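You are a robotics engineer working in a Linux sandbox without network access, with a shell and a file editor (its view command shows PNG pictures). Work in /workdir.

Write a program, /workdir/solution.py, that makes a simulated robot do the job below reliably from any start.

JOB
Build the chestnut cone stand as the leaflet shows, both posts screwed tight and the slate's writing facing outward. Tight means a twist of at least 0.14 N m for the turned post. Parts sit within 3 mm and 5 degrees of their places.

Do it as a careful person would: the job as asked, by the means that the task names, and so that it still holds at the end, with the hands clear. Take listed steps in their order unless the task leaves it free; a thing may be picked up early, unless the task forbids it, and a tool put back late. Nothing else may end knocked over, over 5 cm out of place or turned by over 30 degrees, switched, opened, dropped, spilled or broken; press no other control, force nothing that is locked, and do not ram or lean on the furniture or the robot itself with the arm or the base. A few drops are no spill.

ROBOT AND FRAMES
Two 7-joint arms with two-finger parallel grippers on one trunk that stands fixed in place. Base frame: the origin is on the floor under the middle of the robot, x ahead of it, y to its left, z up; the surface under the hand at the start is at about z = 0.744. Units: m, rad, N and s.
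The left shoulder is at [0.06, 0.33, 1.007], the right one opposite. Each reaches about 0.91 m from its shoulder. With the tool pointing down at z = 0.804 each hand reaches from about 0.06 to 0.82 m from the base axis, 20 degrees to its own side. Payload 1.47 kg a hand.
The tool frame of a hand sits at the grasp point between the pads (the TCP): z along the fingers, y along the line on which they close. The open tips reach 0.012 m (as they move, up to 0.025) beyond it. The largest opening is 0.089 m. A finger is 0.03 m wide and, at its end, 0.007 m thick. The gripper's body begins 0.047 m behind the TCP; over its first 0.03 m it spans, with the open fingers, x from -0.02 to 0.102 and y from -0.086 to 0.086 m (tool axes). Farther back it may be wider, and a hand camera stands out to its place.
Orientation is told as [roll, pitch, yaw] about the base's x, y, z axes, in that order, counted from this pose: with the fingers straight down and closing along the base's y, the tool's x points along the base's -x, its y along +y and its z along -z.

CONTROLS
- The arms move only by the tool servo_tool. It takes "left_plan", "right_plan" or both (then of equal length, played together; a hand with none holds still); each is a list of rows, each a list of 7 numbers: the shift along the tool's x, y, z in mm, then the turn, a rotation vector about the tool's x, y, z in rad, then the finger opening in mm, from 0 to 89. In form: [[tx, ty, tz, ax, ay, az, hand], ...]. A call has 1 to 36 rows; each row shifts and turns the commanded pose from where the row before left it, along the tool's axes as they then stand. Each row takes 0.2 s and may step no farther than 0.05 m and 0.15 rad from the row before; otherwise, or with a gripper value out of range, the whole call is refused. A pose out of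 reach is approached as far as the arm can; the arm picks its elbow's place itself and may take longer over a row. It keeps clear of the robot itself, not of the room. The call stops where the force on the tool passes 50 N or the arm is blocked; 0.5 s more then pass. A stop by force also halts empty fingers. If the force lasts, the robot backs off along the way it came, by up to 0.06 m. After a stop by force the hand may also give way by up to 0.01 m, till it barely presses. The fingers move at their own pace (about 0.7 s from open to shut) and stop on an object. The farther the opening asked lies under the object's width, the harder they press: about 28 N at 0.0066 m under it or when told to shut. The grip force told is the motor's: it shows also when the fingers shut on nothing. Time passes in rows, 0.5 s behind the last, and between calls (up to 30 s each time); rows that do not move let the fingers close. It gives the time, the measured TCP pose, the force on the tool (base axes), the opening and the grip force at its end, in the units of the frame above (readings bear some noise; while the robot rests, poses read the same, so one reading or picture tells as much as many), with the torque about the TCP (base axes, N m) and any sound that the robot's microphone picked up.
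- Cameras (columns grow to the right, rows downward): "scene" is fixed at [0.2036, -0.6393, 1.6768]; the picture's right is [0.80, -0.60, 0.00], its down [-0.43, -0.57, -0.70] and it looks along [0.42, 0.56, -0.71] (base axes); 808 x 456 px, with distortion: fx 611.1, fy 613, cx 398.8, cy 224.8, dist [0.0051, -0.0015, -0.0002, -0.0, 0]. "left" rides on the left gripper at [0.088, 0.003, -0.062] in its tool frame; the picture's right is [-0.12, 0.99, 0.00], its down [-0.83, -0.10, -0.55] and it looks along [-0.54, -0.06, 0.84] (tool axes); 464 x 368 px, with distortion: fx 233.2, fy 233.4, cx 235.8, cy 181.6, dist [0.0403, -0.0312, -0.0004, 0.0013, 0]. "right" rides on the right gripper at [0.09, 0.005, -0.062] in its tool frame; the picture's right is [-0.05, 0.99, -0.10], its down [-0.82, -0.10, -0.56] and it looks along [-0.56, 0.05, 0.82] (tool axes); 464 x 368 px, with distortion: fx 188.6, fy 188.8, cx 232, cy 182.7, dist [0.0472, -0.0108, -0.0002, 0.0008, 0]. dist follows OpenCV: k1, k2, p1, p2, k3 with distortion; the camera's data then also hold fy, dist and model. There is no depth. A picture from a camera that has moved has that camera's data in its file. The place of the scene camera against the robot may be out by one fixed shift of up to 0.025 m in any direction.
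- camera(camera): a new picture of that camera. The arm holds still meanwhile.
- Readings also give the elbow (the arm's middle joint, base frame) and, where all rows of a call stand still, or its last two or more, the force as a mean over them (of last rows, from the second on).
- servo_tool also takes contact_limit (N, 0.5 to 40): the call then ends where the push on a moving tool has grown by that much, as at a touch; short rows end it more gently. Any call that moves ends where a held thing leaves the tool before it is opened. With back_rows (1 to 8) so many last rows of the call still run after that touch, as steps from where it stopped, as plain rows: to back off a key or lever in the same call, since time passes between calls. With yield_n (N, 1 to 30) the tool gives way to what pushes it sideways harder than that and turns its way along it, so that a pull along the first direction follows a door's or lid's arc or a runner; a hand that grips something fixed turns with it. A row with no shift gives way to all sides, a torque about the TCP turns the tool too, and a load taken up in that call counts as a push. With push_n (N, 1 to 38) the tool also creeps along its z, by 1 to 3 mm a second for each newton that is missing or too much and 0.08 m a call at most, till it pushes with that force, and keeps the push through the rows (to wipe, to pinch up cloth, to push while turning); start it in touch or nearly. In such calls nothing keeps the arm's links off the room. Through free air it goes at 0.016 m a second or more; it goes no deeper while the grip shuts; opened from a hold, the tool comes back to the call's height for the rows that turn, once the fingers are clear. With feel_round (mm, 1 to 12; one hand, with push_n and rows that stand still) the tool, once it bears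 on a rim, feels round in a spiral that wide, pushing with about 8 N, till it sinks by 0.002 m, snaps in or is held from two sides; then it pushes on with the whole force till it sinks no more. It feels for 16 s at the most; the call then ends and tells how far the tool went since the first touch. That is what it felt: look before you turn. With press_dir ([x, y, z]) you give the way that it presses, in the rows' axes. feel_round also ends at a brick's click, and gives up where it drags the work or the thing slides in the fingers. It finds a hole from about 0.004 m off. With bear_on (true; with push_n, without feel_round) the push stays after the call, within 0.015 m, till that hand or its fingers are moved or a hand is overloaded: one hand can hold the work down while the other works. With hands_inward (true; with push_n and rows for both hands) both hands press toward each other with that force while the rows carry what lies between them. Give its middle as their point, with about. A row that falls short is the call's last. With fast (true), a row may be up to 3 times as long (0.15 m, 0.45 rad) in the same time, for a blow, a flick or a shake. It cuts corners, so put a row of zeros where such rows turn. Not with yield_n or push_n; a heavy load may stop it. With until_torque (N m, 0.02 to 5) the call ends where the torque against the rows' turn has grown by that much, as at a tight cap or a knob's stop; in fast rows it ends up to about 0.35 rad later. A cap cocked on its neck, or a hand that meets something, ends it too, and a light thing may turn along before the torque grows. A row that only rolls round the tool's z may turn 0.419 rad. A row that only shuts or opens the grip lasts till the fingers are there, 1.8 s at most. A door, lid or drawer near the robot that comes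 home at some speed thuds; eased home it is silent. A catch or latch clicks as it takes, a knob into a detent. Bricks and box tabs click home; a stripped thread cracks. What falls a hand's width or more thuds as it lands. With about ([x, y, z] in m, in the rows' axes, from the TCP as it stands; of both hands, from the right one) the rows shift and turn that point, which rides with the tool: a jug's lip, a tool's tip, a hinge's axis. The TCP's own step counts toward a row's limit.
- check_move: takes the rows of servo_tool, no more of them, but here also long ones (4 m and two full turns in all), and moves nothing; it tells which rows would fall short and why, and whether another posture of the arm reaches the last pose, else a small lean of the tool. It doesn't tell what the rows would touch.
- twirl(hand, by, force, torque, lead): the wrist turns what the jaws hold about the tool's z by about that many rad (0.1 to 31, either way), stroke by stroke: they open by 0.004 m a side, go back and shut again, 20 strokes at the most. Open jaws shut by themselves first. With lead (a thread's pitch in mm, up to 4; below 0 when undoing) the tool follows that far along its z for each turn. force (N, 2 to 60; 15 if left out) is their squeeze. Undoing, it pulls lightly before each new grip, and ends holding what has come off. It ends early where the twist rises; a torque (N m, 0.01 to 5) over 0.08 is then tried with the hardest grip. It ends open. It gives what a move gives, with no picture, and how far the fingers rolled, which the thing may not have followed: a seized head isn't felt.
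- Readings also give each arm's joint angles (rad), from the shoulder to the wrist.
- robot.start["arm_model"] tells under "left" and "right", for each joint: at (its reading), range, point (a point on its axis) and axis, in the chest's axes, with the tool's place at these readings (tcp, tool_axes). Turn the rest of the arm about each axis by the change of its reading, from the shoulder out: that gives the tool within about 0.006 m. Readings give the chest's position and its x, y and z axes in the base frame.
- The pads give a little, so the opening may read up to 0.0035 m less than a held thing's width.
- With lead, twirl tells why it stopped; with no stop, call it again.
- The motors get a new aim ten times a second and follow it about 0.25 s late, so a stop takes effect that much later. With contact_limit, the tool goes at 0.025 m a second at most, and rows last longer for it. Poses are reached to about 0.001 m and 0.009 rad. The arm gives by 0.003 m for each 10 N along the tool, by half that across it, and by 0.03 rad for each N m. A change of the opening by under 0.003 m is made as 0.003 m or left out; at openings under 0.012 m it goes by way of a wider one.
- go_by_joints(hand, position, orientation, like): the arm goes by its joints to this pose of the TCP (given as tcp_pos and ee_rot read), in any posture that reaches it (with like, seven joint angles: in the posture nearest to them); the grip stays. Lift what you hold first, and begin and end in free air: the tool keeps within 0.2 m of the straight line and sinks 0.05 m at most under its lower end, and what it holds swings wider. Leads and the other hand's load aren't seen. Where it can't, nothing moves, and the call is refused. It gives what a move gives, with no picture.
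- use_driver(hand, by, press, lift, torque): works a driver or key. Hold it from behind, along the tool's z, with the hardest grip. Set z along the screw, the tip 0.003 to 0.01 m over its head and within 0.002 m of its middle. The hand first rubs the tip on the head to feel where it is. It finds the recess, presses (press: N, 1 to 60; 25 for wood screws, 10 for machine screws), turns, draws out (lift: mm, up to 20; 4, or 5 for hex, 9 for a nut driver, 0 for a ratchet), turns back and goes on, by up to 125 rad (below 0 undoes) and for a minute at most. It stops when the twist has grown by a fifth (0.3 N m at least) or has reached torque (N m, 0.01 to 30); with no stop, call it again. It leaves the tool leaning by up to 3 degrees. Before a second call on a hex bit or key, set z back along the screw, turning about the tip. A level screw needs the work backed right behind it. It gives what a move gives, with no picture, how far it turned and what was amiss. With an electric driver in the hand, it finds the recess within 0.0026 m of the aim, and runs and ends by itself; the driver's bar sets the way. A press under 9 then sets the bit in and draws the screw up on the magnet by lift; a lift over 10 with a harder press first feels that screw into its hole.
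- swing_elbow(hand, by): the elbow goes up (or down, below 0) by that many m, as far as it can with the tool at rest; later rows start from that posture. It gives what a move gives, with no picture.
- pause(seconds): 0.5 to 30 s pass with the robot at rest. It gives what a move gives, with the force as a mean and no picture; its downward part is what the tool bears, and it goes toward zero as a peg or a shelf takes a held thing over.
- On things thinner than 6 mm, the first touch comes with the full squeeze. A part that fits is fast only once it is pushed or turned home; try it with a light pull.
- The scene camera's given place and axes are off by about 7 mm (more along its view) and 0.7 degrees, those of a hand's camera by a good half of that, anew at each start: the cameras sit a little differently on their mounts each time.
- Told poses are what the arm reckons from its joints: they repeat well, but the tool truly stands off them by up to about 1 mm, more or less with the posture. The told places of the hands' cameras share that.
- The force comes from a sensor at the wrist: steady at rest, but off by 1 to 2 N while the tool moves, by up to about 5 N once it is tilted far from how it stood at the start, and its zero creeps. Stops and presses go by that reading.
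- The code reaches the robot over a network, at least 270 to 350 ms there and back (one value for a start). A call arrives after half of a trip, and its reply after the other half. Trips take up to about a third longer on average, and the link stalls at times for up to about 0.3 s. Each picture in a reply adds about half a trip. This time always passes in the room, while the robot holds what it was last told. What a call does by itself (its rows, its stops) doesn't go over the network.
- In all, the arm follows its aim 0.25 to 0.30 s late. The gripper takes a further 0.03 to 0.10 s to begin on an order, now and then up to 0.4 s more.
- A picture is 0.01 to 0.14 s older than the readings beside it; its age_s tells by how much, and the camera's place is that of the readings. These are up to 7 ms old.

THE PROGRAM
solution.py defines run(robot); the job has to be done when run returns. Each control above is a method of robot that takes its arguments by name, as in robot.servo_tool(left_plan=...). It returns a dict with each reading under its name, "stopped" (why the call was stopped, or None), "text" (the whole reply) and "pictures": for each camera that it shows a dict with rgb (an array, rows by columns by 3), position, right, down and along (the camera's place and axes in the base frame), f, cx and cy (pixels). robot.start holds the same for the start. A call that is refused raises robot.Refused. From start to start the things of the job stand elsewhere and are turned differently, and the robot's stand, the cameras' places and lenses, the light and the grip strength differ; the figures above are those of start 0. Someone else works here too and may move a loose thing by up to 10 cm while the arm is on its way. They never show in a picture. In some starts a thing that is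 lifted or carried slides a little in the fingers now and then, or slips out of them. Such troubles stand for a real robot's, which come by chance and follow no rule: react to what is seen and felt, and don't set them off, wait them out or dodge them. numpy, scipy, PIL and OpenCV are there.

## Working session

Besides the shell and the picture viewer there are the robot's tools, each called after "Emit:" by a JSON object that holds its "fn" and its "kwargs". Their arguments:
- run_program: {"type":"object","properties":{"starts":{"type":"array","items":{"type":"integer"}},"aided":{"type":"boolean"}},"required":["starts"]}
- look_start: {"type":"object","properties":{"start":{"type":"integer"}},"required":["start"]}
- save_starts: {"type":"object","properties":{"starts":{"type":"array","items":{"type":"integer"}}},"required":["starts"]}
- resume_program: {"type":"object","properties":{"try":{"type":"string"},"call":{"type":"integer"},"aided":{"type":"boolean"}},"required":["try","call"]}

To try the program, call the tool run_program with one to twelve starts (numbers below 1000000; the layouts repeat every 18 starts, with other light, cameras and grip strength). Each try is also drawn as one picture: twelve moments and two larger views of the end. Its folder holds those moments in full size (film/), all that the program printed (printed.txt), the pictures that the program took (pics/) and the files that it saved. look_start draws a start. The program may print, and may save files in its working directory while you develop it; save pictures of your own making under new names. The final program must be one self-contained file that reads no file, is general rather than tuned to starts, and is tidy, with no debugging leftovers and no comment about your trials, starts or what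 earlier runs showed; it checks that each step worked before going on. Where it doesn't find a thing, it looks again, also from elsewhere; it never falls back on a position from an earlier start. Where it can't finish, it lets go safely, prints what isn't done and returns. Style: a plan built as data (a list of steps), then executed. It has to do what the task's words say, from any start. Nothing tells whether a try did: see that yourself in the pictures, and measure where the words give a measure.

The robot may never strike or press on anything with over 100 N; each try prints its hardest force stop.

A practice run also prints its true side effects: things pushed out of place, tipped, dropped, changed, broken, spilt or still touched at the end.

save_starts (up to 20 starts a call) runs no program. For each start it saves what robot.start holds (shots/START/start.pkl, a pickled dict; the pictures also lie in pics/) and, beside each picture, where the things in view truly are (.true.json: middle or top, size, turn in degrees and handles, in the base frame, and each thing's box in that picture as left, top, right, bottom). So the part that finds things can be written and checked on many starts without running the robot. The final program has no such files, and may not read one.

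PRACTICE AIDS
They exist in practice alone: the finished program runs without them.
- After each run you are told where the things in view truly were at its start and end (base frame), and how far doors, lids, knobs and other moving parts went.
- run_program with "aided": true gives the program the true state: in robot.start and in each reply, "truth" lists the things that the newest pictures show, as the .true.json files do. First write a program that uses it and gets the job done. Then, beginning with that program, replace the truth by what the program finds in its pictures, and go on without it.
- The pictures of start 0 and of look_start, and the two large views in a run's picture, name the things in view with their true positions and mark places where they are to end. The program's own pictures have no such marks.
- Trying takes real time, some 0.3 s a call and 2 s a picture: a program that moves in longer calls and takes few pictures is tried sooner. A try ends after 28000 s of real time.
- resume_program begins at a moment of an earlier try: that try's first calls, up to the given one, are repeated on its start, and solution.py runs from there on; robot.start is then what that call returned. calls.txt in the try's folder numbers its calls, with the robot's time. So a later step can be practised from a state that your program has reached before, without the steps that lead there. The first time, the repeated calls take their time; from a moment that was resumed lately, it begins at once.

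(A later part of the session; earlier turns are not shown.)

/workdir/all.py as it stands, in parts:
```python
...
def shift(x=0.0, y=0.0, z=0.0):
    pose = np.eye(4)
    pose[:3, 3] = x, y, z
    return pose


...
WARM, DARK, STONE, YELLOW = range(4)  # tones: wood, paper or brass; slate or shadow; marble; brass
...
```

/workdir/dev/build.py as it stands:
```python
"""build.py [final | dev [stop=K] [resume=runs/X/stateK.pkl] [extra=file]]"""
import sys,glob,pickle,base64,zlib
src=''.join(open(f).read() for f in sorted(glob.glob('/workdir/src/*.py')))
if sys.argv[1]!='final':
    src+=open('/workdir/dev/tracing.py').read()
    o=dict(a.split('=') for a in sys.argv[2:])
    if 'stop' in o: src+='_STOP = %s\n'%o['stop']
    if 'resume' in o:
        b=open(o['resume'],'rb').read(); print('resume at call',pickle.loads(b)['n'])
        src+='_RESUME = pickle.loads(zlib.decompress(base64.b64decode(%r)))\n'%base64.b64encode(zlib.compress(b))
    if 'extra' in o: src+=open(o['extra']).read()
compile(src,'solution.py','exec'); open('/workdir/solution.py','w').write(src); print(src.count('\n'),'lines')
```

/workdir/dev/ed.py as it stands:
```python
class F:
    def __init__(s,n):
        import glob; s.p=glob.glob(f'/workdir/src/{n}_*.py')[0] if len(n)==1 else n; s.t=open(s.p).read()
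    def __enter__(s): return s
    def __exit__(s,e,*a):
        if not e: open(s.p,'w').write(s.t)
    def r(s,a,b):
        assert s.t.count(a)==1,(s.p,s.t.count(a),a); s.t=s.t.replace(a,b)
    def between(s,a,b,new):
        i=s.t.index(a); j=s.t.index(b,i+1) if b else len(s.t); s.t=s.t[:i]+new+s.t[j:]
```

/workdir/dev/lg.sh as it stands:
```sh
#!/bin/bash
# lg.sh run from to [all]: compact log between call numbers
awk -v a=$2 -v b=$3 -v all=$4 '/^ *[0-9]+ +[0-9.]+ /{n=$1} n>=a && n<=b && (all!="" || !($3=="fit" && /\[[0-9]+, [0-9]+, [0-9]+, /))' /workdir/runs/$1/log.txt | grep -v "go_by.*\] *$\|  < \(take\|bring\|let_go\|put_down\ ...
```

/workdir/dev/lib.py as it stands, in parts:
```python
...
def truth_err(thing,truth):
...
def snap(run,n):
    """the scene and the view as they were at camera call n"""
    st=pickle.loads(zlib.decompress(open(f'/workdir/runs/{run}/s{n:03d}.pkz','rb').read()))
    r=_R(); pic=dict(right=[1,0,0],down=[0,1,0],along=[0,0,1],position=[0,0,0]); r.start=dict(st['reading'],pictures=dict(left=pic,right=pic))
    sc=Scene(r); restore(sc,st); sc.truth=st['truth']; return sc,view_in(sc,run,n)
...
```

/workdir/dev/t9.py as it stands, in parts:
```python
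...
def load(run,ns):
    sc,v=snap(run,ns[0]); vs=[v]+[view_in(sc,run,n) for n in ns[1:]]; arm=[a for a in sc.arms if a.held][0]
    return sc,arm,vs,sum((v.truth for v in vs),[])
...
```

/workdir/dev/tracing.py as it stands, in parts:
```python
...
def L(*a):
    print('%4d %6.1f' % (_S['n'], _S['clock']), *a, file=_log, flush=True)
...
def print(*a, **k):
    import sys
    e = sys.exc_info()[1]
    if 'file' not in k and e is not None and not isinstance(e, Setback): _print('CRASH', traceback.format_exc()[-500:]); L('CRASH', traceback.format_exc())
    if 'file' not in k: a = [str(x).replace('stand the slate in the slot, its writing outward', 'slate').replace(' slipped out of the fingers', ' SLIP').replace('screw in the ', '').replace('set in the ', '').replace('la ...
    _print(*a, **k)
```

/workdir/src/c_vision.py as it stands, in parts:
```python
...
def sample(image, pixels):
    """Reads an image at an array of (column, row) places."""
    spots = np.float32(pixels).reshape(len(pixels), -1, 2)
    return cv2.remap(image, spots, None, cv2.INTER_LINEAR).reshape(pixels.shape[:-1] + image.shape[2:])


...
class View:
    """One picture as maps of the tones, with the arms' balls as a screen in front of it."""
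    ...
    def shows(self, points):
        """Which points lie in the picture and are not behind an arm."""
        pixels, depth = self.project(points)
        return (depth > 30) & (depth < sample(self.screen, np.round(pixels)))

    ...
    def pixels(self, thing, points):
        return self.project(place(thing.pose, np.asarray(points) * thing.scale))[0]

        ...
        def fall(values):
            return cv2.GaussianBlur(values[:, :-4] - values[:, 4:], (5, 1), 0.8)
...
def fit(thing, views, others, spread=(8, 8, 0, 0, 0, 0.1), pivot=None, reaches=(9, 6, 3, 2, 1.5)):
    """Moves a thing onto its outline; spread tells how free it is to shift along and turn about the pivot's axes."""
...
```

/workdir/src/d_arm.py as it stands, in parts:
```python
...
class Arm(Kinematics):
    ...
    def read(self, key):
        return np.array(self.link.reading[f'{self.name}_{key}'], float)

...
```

View /tmp/m.jpg

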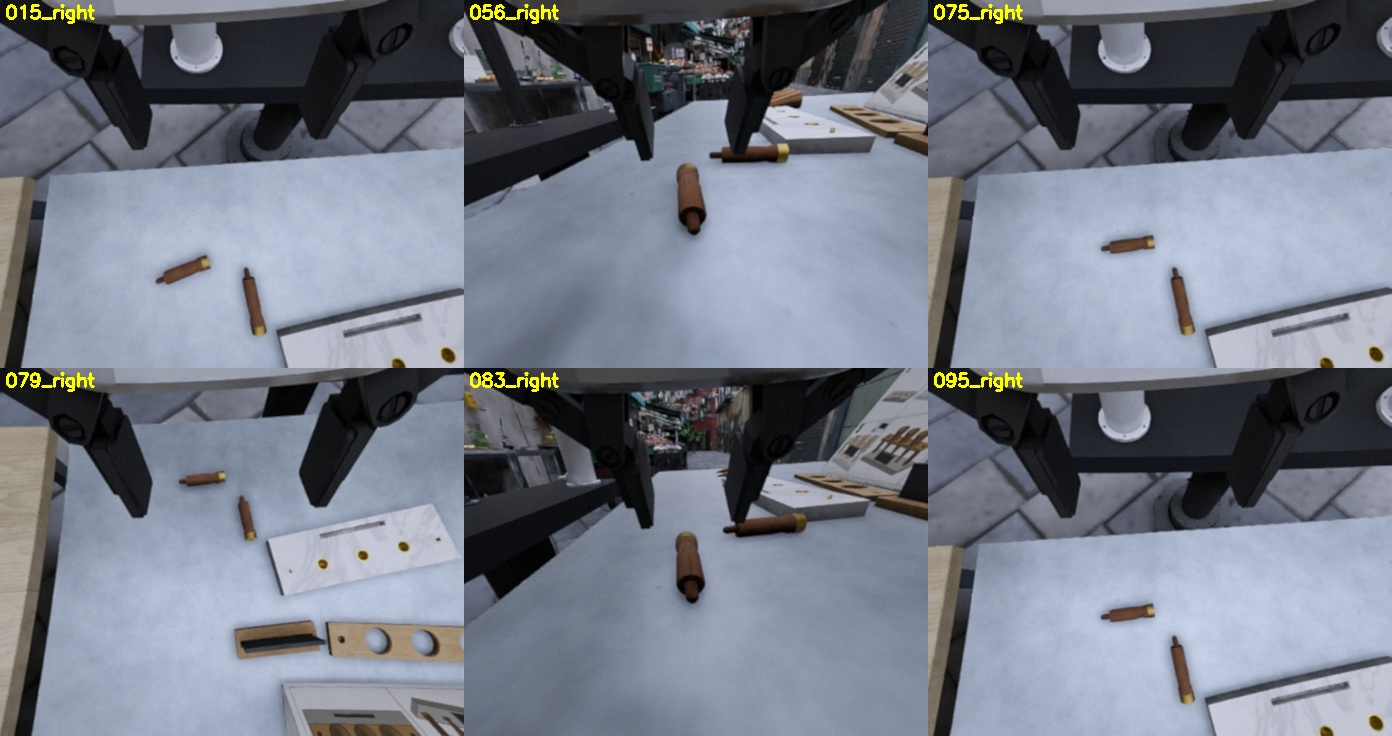

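```bash
cd /workdir && cat > dev/x6.py <<'EOF'
_run2 = run
def run(robot):
    pics = {h: robot.camera(camera=h)['pictures'][h] for h in ('left', 'right')}
    robot.start['pictures'] = pics
    _run2(robot)
ATTEMPTS = 3
EOF
python3 dev/build.py dev stop=2 extra=dev/x6.py
```

```text
2435 lines
```

Emit:
{"fn": "resume_program", "kwargs": {"try": "043_start97", "call": 50}}

```text
start 97: the program ran to its end; ended at 247 s after 75 calls; force stops 0; side effects: none; picture: runs/046_start97/film.png
truly, at the start (base frame, m): marble foot middle [0.685, -0.004, 0.76], turned -78.0 degrees; holed rail middle [0.856, 0.087, 0.75], turned -91.0 degrees; paper cone middle [0.676, 0.288, 0.76], turned 101.0 degrees; paper cone middle [0.67, 0.38, 0.76], turned 95.0 degrees; paper cone middle [0.672, 0.493, 0.76], turned 82.0 degrees; price slate middle [0.856, -0.177, 0.78], turned 96.0 degrees; turned post middle [0.612, -0.222, 0.757], turned -170.0 degrees; turned post middle [0.566, -0.349, 0.757], turned -71.0 degrees
truly, at the end (base frame, m): marble foot middle [0.685, -0.004, 0.76], turned -78.0 degrees; holed rail middle [0.856, 0.087, 0.75], turned -91.0 degrees; paper cone middle [0.676, 0.288, 0.76], turned 101.0 degrees; paper cone middle [0.67, 0.38, 0.76], turned 95.0 degrees; paper cone middle [0.672, 0.493, 0.76], turned 82.0 degrees; price slate middle [0.856, -0.177, 0.78], turned 96.0 degrees; turned post middle [0.612, -0.222, 0.757], turned -170.0 degrees; turned post middle [0.521, -0.319, 0.757], turned -174.0 degrees
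first post: the post is not where it was
first post: the post is not where it was
first post: the post is not where it was
Not done: first post; second post; rail; first cone; second cone; third cone; slate; look the stand over
```

```bash
cd /workdir && bash dev/lg.sh 046_start97 0 100 all | grep "post\|SETBACK\|STEP\|scale" | head -40
```

```text
 0 STEP 0 find the parts
 11 fit post@[520.6 -314.6 750.6] rpy[180. 89.4 96.9] [2, 5, 8, 11] share 0.84/86 moved [0.6 -2.6 0. ] 3.1° 
 11 fit post@[612.3 -218.6 750.6] rpy[180. 89.4 10.4] [2, 5, 8, 11] share 0.79/88 moved [0.3 1.4 0. ] 2.4° 
 11 fit post@[518.5 -298.3 750.6] rpy[-180. 89.4 -82.7] [2, 5, 8, 11] share 0.78/94 moved [2.5 -2.3 0. ] 2.7° 
 11 fit post@[629.1 -215.5 750.6] rpy[-180. 89.4 -169.4] [2, 5, 8, 11] share 0.65/100 moved [1.1 0.5 0. ] 1.4° 
 11 fit post@[612.3 -218.6 750.6] rpy[180. 89.4 10.4] [2, 5, 8, 11] share 0.79/88 moved [0.3 1.4 0. ] 2.4° 
 11 fit post@[629.1 -215.5 750.6] rpy[-180. 89.4 -169.4] [2, 5, 8, 11] share 0.65/100 moved [1.1 0.5 0. ] 1.4° 
 11 fit post@[421.5 -660.5 750.6] rpy[180. 89.4 3.7] [2, 5, 8, 11] share 0.31/132 moved [-2.5 -4.5 0. ] 0.3° 
 11 fit post@[437.7 -658.7 750.6] rpy[-180. 89.4 -175. ] [2, 5, 8, 11] share 0.34/132 moved [-18.3 -6.7 0. ] 7.0° 
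 35 fit post@[521.6 -317.8 757.5] rpy[-180. 89.4 96.7] [2, 5, 8, 11] share 0.85/86 moved [1.6 -1.8 0. ] 3.3° 
 35 fit post@[613.4 -222.3 757.5] rpy[-180. 89.4 10.4] [2, 5, 8, 11] share 0.83/87 moved [-2.6 -2.3 0. ] 1.6° 
 35 fit post@[519.5 -301.6 757.5] rpy[180. 89.4 -83.1] [2, 5, 8, 11] share 0.77/94 moved [-0.5 -1.6 0. ] 0.9° 
 35 fit post@[630.2 -219.3 757.5] rpy[180. 89.4 -169.4] [2, 5, 8, 11] share 0.69/100 moved [-1.8 0.7 0. ] 1.4° 
 35 fit post@[613.4 -222.3 757.5] rpy[-180. 89.4 10.4] [2, 5, 8, 11] share 0.83/87 moved [-2.6 -2.3 0. ] 1.6° 
 35 fit post@[630.2 -219.3 757.5] rpy[180. 89.4 -169.4] [2, 5, 8, 11] share 0.69/100 moved [-1.8 0.7 0. ] 1.4° 
 35 fit post@[421.8 -662.3 757.5] rpy[180. 89.4 3.5] [2, 5, 8, 11] share 0.31/132 moved [5.8 -2.3 0. ] 4.5° 
 35 fit post@[438. -660.8 757.5] rpy[-180. 89.4 -175.4] [2, 5, 8, 11] share 0.34/132 moved [-2. -4.8 0. ] 0.6° 
 35 scale 0.996 table 745.3
 post@[521.6 -317.8 757.5] rpy[-180. 89.4 96.7] 
 post@[613.4 -222.3 757.5] rpy[-180. 89.4 10.4] 
 35 STEP 2 screw in the first post
 40 fit post@[519.4 -315.2 757.5] rpy[-180. 89.4 96.6] [40] share 0.58/60 moved [-2.1 2.7 0. ] 0.0° 
 40 ! SETBACK in take the post is not where it was
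 40 STEP 2 screw in the first post
 53 fit post@[521.6 -317.9 757.5] rpy[180. 89.4 96.7] [43, 46, 50, 53] share 0.87/132 moved [-2.4 2.1 0. ] 3.3° 
 53 fit post@[519.7 -301.5 757.5] rpy[180. 89.4 -82.9] [43, 46, 50, 53] share 0.72/132 moved [-0.3 -1.5 0. ] 1.1° 
 53 fit post@[421.3 -662.8 757.5] rpy[180. 89.4 3.4] [43, 46, 50, 53] share 0.41/95 moved [5.3 -2.8 0. ] 0.6° 
 53 fit post@[437.6 -661.4 757.5] rpy[180. 89.4 -175.1] [43, 46, 50, 53] share 0.38/110 moved [-2.4 -5.4 0. ] 0.9° 
 53 < Scene.relearn scale 0.996 table 745.3
 post@[613.4 -222.3 757.5] rpy[-180. 89.4 10.4] 
 post@[521.6 -317.9 757.5] rpy[180. 89.4 96.7] 
 56 fit post@[519.3 -315.4 757.5] rpy[180. 89.4 96.7] [56] share 0.56/60 moved [-2.3 2.5 0. ] 0.1° 
 56 ! SETBACK in take the post is not where it was
 56 STEP 2 screw in the first post
 69 fit post@[521.5 -317.8 757.5] rpy[-180. 89.4 96.7] [59, 62, 66, 69] share 0.87/132 moved [1.5 -1.8 0. ] 3.3° 
 69 fit post@[519.5 -301.4 757.5] rpy[-180. 89.4 -83. ] [59, 62, 66, 69] share 0.72/132 moved [-0.5 -1.4 0. ] 1.0° 
 69 fit post@[421.1 -662.8 757.5] rpy[180. 89.4 3.5] [59, 62, 66, 69] share 0.42/95 moved [5.1 -2.8 0. ] 0.5° 
 69 fit post@[436.8 -661.2 757.5] rpy[-180. 89.4 -174.8] [59, 62, 66, 69] share 0.41/109 moved [-3.2 -5.2 0. ] 1.2° 
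 69 < Scene.relearn scale 0.996 table 745.3
 post@[613.4 -222.3 757.5] rpy[-180. 89.4 10.4] 
```

```bash
cd /workdir && python3 - <<'EOF'
import glob,re,collections
ok=collections.defaultdict(list); bad=collections.defaultdict(list)
for d in sorted(glob.glob('runs/0[234][0-9]_*')):
    try: L=open(d+'/log.txt').read().split('\n')
    except: continue
    if d<'runs/026': continue
    for i,l in enumerate(L[:-2]):
        m=re.search(r'fit (\w+)@.*\[(\d+)\] share ([0-9.]+)/(\d+)',l)
        if not m or 'camera' not in L[i-1]: continue
        if 'SETBACK' in L[i+1] and 'not where' in L[i+1]: bad[m[1]].append((float(m[3]),d[5:]))
        elif int(m[4])>=20: ok[m[1]].append((float(m[3]),d[5:]+':'+m[2]))
for k in ok: print(k,len(ok[k]),'median',sorted(ok[k])[len(ok[k])//2][0],sorted(ok[k])[:7]); print('   alarms',sorted(bad[k]))
EOF
python3 -c "
import cv2
im=cv2.imread('/workdir/runs/046_start97/v040.jpg'); print(im.shape); cv2.imwrite('/tmp/m.jpg',cv2.resize(im[260:520,330:720],None,fx=2.5,fy=2.5,interpolation=cv2.INTER_CUBIC))"
```

```text
slate 123 median 0.9 [(0.6, '033_start40:579'), (0.61, '033_start40:531'), (0.62, '033_start40:555'), (0.63, '033_start40:608'), (0.65, '033_start40:507'), (0.69, '032_start48:448'), (0.69, '033_start40:610')]
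   alarms [(0.08, '033_start47'), (0.08, '033_start47'), (0.1, '033_start47'), (0.12, '033_start47'), (0.15, '033_start47'), (0.17, '033_start47'), (0.19, '033_start47'), (0.32, '033_start40'), (0.4, '033_start40'), (0.44, '033_start40'), (0.59, '033_start40')]
foot 196 median 0.97 [(0.55, '033_start47:46'), (0.69, '038_start83:46'), (0.74, '036_start64:50'), (0.76, '036_start65:48'), (0.77, '034_start60:284'), (0.84, '036_start67:47'), (0.85, '034_start57:93')]
   alarms []
post 348 median 0.89 [(0.71, '033_start38:178'), (0.72, '031_start49:128'), (0.74, '038_start77:132'), (0.76, '031_start42:63'), (0.77, '032_start43:146'), (0.77, '034_start60:62'), (0.77, '036_start63:123')]
   alarms [(0.0, '031_start36'), (0.0, '031_start48'), (0.0, '033_start47'), (0.55, '046_start97'), (0.56, '046_start97'), (0.57, '038_start75'), (0.58, '046_start97')]
rail 151 median 0.91 [(0.69, '034_start54:180'), (0.7, '032_start43:240'), (0.7, '036_start70:162'), (0.71, '031_start36:190'), (0.71, '033_start43:190'), (0.72, '031_start36:284'), (0.73, '037_start64:177')]
   alarms [(0.13, '031_start36'), (0.44, '031_start44')]
cone 197 median 0.96 [(0.71, '034_start56:257'), (0.74, '033_start47:383'), (0.8, '034_start56:255'), (0.81, '031_start37:347'), (0.85, '033_start47:419'), (0.87, '033_start40:336'), (0.88, '036_start62:172')]
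   alarms [(0.0, '038_start79'), (0.0, '038_start84'), (0.01, '031_start46'), (0.96, '038_start86')]
(736, 928, 3)
```

View /tmp/m.jpg

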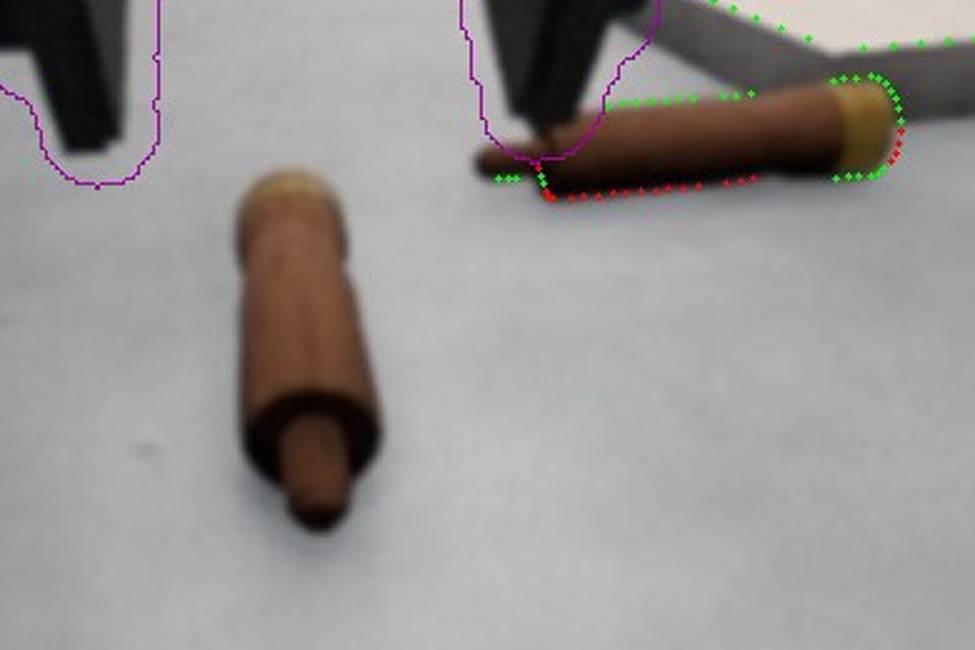

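```bash
cd /workdir && cat > dev/t53.py <<'EOF'
"""close looks: share and error against the truth, old and new edges"""
exec(open('/workdir/dev/lib.py').read())
_vi=View.__init__; _es=View.edge_strength; MODE=[0]
def vi(self,*a):
    _vi(self,*a); warm=self.tones[...,WARM]
    self.under=np.dstack([np.maximum(warm,np.clip((0.4-self.light)/0.25,0,1)),cv2.dilate(warm,np.ones((7,7)))])
def es(self,lines,tone):
    s=_es(self,lines,tone)
    if not MODE[0]: return s
    u=sample(self.under,lines); f=cv2.GaussianBlur(u[:,:-4,0]-u[:,4:,0],(5,1),0.8)*u[:,:-4,1]
    return np.where(tone[:,None]==WARM,np.maximum(s,f),s)
View.__init__=vi; View.edge_strength=es
rows=[]
runs=[d for d in sorted(glob.glob('/workdir/runs/03[123]_*'))]+['/workdir/runs/046_start97']
for d in runs[int(sys.argv[1])::2]:
    L=open(d+'/log.txt').read().split('\n'); run=d.split('/')[-1]
    for i,l in enumerate(L[:-2]):
        m=re.search(r'fit (post|rail|cone)@\[(.*?)\].*\[(\d+)\] share ([0-9.]+)/(\d+)',l)
        if not m or 'camera' not in L[i-1] or float(m[4])<0.5: continue
        sc,v=snap(run,int(m[3])); c=np.array(m[2].split(),float); t=min((t for t in sc.things if t.name==m[1]),key=lambda t:norm(t.centre-c)); p=t.pose; r=[]
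        truth=sc.truth or [dict(name='turned post',centre=[.521,-.319,.757],yaw=96)]
        for MODE[0] in (0,1):
            t.pose=p; s,n=fit(t,[v],sc.things,(3,3,0,0,0,0.03)); e=truth_err(t,truth)
            t.pose=shift(25,18)@p; s2,_=fit(t,[v],sc.things,(3,3,0,0,0,0.03)); s2*=norm((t.pose-p)[:3,3])>6
            if e is not None: r+=[s,norm(e[:2]),s2]
        if r: rows.append((m[1],run,int(m[3]),r))
pickle.dump(rows,open(f'/tmp/r{sys.argv[1]}.pkl','wb'))
EOF
export OMP_NUM_THREADS=1; (timeout 550 python3 dev/t53.py 0 & timeout 550 python3 dev/t53.py 1; wait); python3 - <<'EOF'
import pickle,numpy as np
np.set_printoptions(precision=2,suppress=True)
R=pickle.load(open('/tmp/r0.pkl','rb'))+pickle.load(open('/tmp/r1.pkl','rb'))
for k in ('post','rail','cone'):
    a=np.array([r[3] for r in R if r[0]==k and r[3][1]<8 and '046' not in r[1]]); print(k,len(a),'mean',a.mean(0),'min',a.min(0),'p95',np.percentile(a,95,axis=0),'max',a.max(0))
for r in R:
    if '046' in r[1]: print(np.array(r[3]))
EOF
```

```text
post 123 mean [0.88 1.08 0.08 0.89 0.93 0.08] min [0.71 0.03 0.   0.71 0.09 0.  ] p95 [0.91 2.52 0.5  0.92 1.94 0.5 ] max [0.92 3.68 0.67 0.95 3.68 0.67]
rail 78 mean [0.87 1.06 0.09 0.87 1.06 0.09] min [0.7  0.07 0.   0.7  0.08 0.  ] p95 [0.98 2.06 0.42 0.98 2.06 0.42] max [0.98 3.43 0.44 0.98 3.42 0.44]
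cone 84 mean [0.95 0.75 0.13 0.95 0.75 0.13] min [0.74 0.16 0.   0.74 0.16 0.  ] p95 [0.97 1.54 0.32 0.97 1.54 0.32] max [0.97 3.33 0.37 0.97 3.33 0.37]
[0.58 2.72 0.   0.81 1.2  0.  ]
[0.56 2.58 0.   0.81 1.38 0.  ]
[0.55 2.23 0.   0.74 1.33 0.  ]
```

```bash
cd /workdir/dev && cat > /tmp/e.py <<'EOF'
from ed import F
with F('c') as f:
    f.r('''    spots = np.float32(pixels).reshape(len(pixels), -1, 2)
    return cv2.remap(image, spots, None, cv2.INTER_LINEAR).reshape(pixels.shape[:-1] + image.shape[2:])
''','''    shape = pixels.shape[:-1] + image.shape[2:]
    if not pixels.size:
        return np.zeros(shape, np.float32)
    return cv2.remap(image, np.float32(pixels).reshape(len(pixels), -1, 2), None, cv2.INTER_LINEAR).reshape(shape)
''')
    f.r('''        self.screen = np.zeros(warm.shape, np.float32)
''','''        self.warm_or_black = np.maximum(warm, np.clip((0.4 - self.light) / 0.25, 0, 1))
        self.near_warm = cv2.dilate(warm, np.ones((7, 7)))
        self.screen = np.zeros(warm.shape, np.float32)
''')
    f.r('''        keep = self.shows(points) if len(rows) else np.zeros(0, bool)
''','''        keep = self.shows(points)
''')
    f.r('''        return np.choose(tone[:, None], [fall(tones[..., WARM]), dark, stone])
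''','''        shaded = fall(sample(self.warm_or_black, lines)) * sample(self.near_warm, lines)[:, :-4]  # an underside of wood
        return np.choose(tone[:, None], [np.maximum(fall(tones[..., WARM]), shaded), dark, stone])
''')
EOF
PYTHONPATH=. python3 /tmp/e.py; cd ..; awk 'length>120' src/*.py; sed -n '/^class Thing/,/^class Foot/p;/^class Slate/,/^class Room/p' src/b_things.py; grep -n "def apart" -A8 src/a_geometry.py; for d in runs/03[468]_*; do grep -B1 "SEATED slate" $d/log.txt | grep -o "rpy\[.*\] \[.*share [0-9./]* moved.*\|True\|False" | sed 's/ \+/ /g; s/\] \[[0-9, ]*\]/]/' | tr '\n' ' '; echo ${d#runs/}; done
```

```text
class Thing:
    """A thing with a pose. Its shape is given at nominal size; all parts of a kit share one scale."""
    tone = WARM
    soft = False
    press = 3.0  # N; the push at which it counts as touching down
    slant = radians(4.5)  # how far it may stand askew in its seat
    rests = [np.eye(4)]  # how it can lie on the table
    middle = np.zeros(3)
    seats = []  # where things of this kind belong, in the foot's frame
    play_in_hand = (1, 0.3, 1.5, 0.003, 0.006, 0.003)  # how far it may lie otherwise in the fingers than it was gripped
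    play_in_seat = (1.5, 1.5, 3, 0.03, 0.03, 0)  # how far it may end up off its seat

    def __init__(self, scale):
        self.scale = scale
        self.base, self.seat = None, np.eye(4)  # the thing that it is fitted to, if any, and its pose on that
        self.askew = False  # whether it was found leaning on something

    @property
    def pose(self):
        return self.base.pose @ self.sized(self.seat) if self.base else self.seat

    @pose.setter
    def pose(self, pose):
        self.base, self.seat = None, pose

    def sized(self, pose):
        return frame(pose[:3, :3], pose[:3, 3] * self.scale)

    def point(self, x, y, z):
        return place(self.pose, [np.array([x, y, z]) * self.scale])[0]

    @property
    def centre(self):
        return self.point(*self.middle)

    def balls_at(self, pose):
        own = self.balls * self.scale
        return place(pose, own[:, :3]), own[:, 3]

    def distance(self, points):
        return self.scale * self.solid((points - self.pose[:3, 3]) @ (self.pose[:3, :3] / self.scale))

    def probes(self, rest):
        """Rows (x, y, z, tone, weight) that tell where the resting thing is (weight > 0) and is not."""
        level = place(rest, [self.middle])[0, Z]
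        points = grid(np.arange(-180, 181, 4), np.arange(-60, 61, 4), [level])
        depth = self.solid(place(inv(rest), points))
        groups = [(points[depth < -2], 1), (points[(depth > 4) & (depth < 9)], -1)]
        picked = [(group[np.linspace(0, len(group) - 1, 47).astype(int)], sign) for group, sign in groups]
        return np.vstack([np.c_[group, np.tile([self.tone, sign / 47], (47, 1))] for group, sign in picked])


class Foot(Thing):
class Slate(Thing):
    """Its origin is in the middle of its lower edge; once it is read, the writing is on the side of -y."""
    name = 'slate'
    tone = DARK
    slant = radians(2.3)
    middle = np.array([0, 0, 30.0])
    seats = [shift(0, -40, 15)]
    play_in_seat = (2.5, 0.7, 2.5, 0.15, 0.04, 0.01)
    rests = [shift(0, 30, 3.5) @ turn(X, pi / 2), np.eye(4)]
    balls = grid(np.linspace(-60, 60, 7), [0], [5, 30, 55], [8])

    def solid(self, p):
        return box_distance(p, 130, 7, 60)

    def outline(self, eye):
        return box_outline(eye, (130, 7, 60), DARK)

    def probes(self, rest):
        rows = np.vstack([grid(range(-56, 57, 16), [0], [8, 52], [DARK], [1 / 16]),
                          grid([-75, 75], [0], [8, 52], [DARK], [-0.6 / 4]),
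                          grid(range(-48, 49, 32), [0], [-10, 70], [DARK], [-0.4 / 8])])
        return np.c_[place(rest, rows[:, :3]).round(1), rows[:, 3:]]


class Holder(Thing):
    name = 'slate holder'
    middle = np.array([0, 0, 8.0])
    groove = shift(z=6)
    balls = grid([-67, 0, 67], [-17, 17], [8], [8])

    def solid(self, p):
        return box_distance(p, 150, 50, 16)

    def outline(self, eye):
        return box_outline(eye, (150, 50, 16), WARM)

    def probes(self, rest):
        """The holder is looked for with the slate in it."""
        return np.vstack([super().probes(rest), grid(range(-54, 55, 12), [0], [40], [DARK], [0.06])])


class Room:
78:def apart(a, b):
79-    """The distance and the angle between two poses."""
80-    twist = twist_of(inv(a) @ b)
81-    return norm(twist[..., :3], axis=-1), norm(twist[..., 3:], axis=-1)
82-
83-
84-def place(pose, points):
85-    """Points of a pose's own frame in its parent frame; the pose may be a stack of poses."""
86-    return np.asarray(points, float) @ np.swapaxes(pose[..., :3, :3], -1, -2) + pose[..., None, :3, 3]
rpy[ -1.1 0.1 -20.5] share 0.81/45 moved [-0.3 0.9 -1.8] 1.2°  True 034_start50
rpy[ -0.5 0.2 -39.1] share 0.81/61 moved [ 0.6 0.2 -1.9] 0.5°  True 034_start51
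rpy[ -1.2 -0.3 152.6] share 0.81/41 moved [-0.9 -0.7 -1.8] 1.3°  True 034_start52
rpy[ -0.4 0. -128.4] share 0.80/44 moved [ 0.2 -0.1 -1.1] 0.4°  True 034_start53
rpy[ -0.4 -0.1 -133. ] share 0.91/55 moved [ 0.6 0.2 -1.8] 0.5°  True 034_start54
rpy[ 10.1 0.1 -27. ] share 0.88/40 moved [-1.3 -4.8 -1.1] 10.1°  False rpy[ 11.4 0.2 -26.8] share 0.91/41 moved [-1.9 -5.5 -1.6] 11.4°  False rpy[ -1.3 0.1 -27.1] share 0.83/45 moved [ 0.8 0.1 -1.7] 1.3°  True 034_start55
rpy[-0.6 0. -9.1] share 0.80/52 moved [ 0.4 0.4 -1.1] 0.6°  True 034_start56
rpy[ -0.4 0. -139.6] share 0.84/54 moved [-0.3 -0.5 -0.4] 0.4°  True 034_start57
rpy[ -0.6 0.1 162.6] share 0.87/50 moved [-0.1 -0.4 -0.8] 0.6°  True 034_start58
034_start59
rpy[-1. -0.2 51.8] share 0.83/40 moved [-0.7 0.2 -2. ] 1.0°  True 034_start60
rpy[ -0.2 -0.1 -77.5] share 0.80/62 moved [ 0.3 0.3 -1.3] 0.2°  True 034_start61
rpy[ -1.2 0.1 -170.4] share 0.75/42 moved [-0.6 -0.9 -1.8] 1.3°  True 036_start62
rpy[ -0.7 0. 168.1] share 0.81/52 moved [ 0.6 -0.5 -1.2] 0.7°  True 036_start63
rpy[ -0.3 0.1 -10.7] share 0.82/53 moved [-0.3 0.3 -0.8] 0.3°  True 036_start64
rpy[ -0.4 0.1 -93.6] share 0.83/61 moved [ 0.4 0. -0.7] 0.4°  True 036_start65
rpy[ -0.7 -0.3 149.3] share 0.95/38 moved [-0.8 -0.2 -0.9] 0.7°  True 036_start66
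rpy[-0.6 0.1 37.1] share 0.73/42 moved [-0.6 0. -1.2] 0.6°  True 036_start67
rpy[ -0.8 0. -20.6] share 0.83/45 moved [ 0.1 0.4 -1.5] 0.8°  True 036_start68
rpy[ -0.2 0.3 -38.4] share 0.84/61 moved [ 0.6 -0. -0.8] 0.4°  True 036_start69
rpy[ -1.4 -0.2 152.6] share 0.84/42 moved [-1.3 -0.2 -0.9] 1.4°  True 036_start70
rpy[ -0.4 0.1 -128.2] share 0.79/45 moved [ 0.1 -0.2 -1.3] 0.4°  True 036_start71
rpy[ -0.4 -0. -133.1] share 0.94/48 moved [ 0.3 -0.1 -1.4] 0.4°  True 036_start72
rpy[ -1.3 0.2 -27.3] share 0.72/41 moved [ 1. 0.2 -1.3] 1.3°  True 036_start73
rpy[-0.7 0.2 -9.4] share 0.83/51 moved [ 0.8 0.2 -1.2] 0.7°  True 038_start74
rpy[ -0.5 -0.3 -112.8] share 0.80/62 moved [ 0.7 0.4 -1.3] 0.6°  True 038_start75
rpy[ -1.5 0.5 163.4] share 0.78/39 moved [-1.7 -0.5 -1.8] 1.6°  True 038_start76
rpy[ -0.2 0.1 -63.3] share 0.89/42 moved [ 0.3 -0.3 -1.6] 0.2°  True 038_start77
rpy[-1.8 -0.2 52. ] share 0.76/39 moved [-0. 1.8 -0.7] 1.8°  True 038_start78
rpy[ -0.8 -0. -77.6] share 0.85/63 moved [ 0.7 -0.3 -2.3] 0.8°  True rpy[ -0.9 -0.1 -77.8] share 0.85/63 moved [ 0.8 -0.3 -2.3] 0.9°  True 038_start79
rpy[ -1.1 -0. -170.4] share 0.77/42 moved [-0.1 -0.7 -1.4] 1.1°  True 038_start80
rpy[ -0.5 -0. 167.9] share 0.89/51 moved [ 0.2 -0.4 -1.2] 0.6°  True 038_start81
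rpy[ -0.2 0.1 -10.6] share 0.89/51 moved [ 0.5 0.2 -2.1] 0.3°  True 038_start82
rpy[ -0.6 0.2 -93.6] share 0.86/61 moved [ 0.6 -0. -1.8] 0.6°  True 038_start83
rpy[ -0.7 -0.2 149.1] share 0.90/38 moved [-0.7 -0.3 -1. ] 0.8°  True 038_start84
rpy[ -0. -0.1 -20.7] share 0.85/45 moved [ 0.2 -0. -1.3] 0.1°  True 038_start86
```

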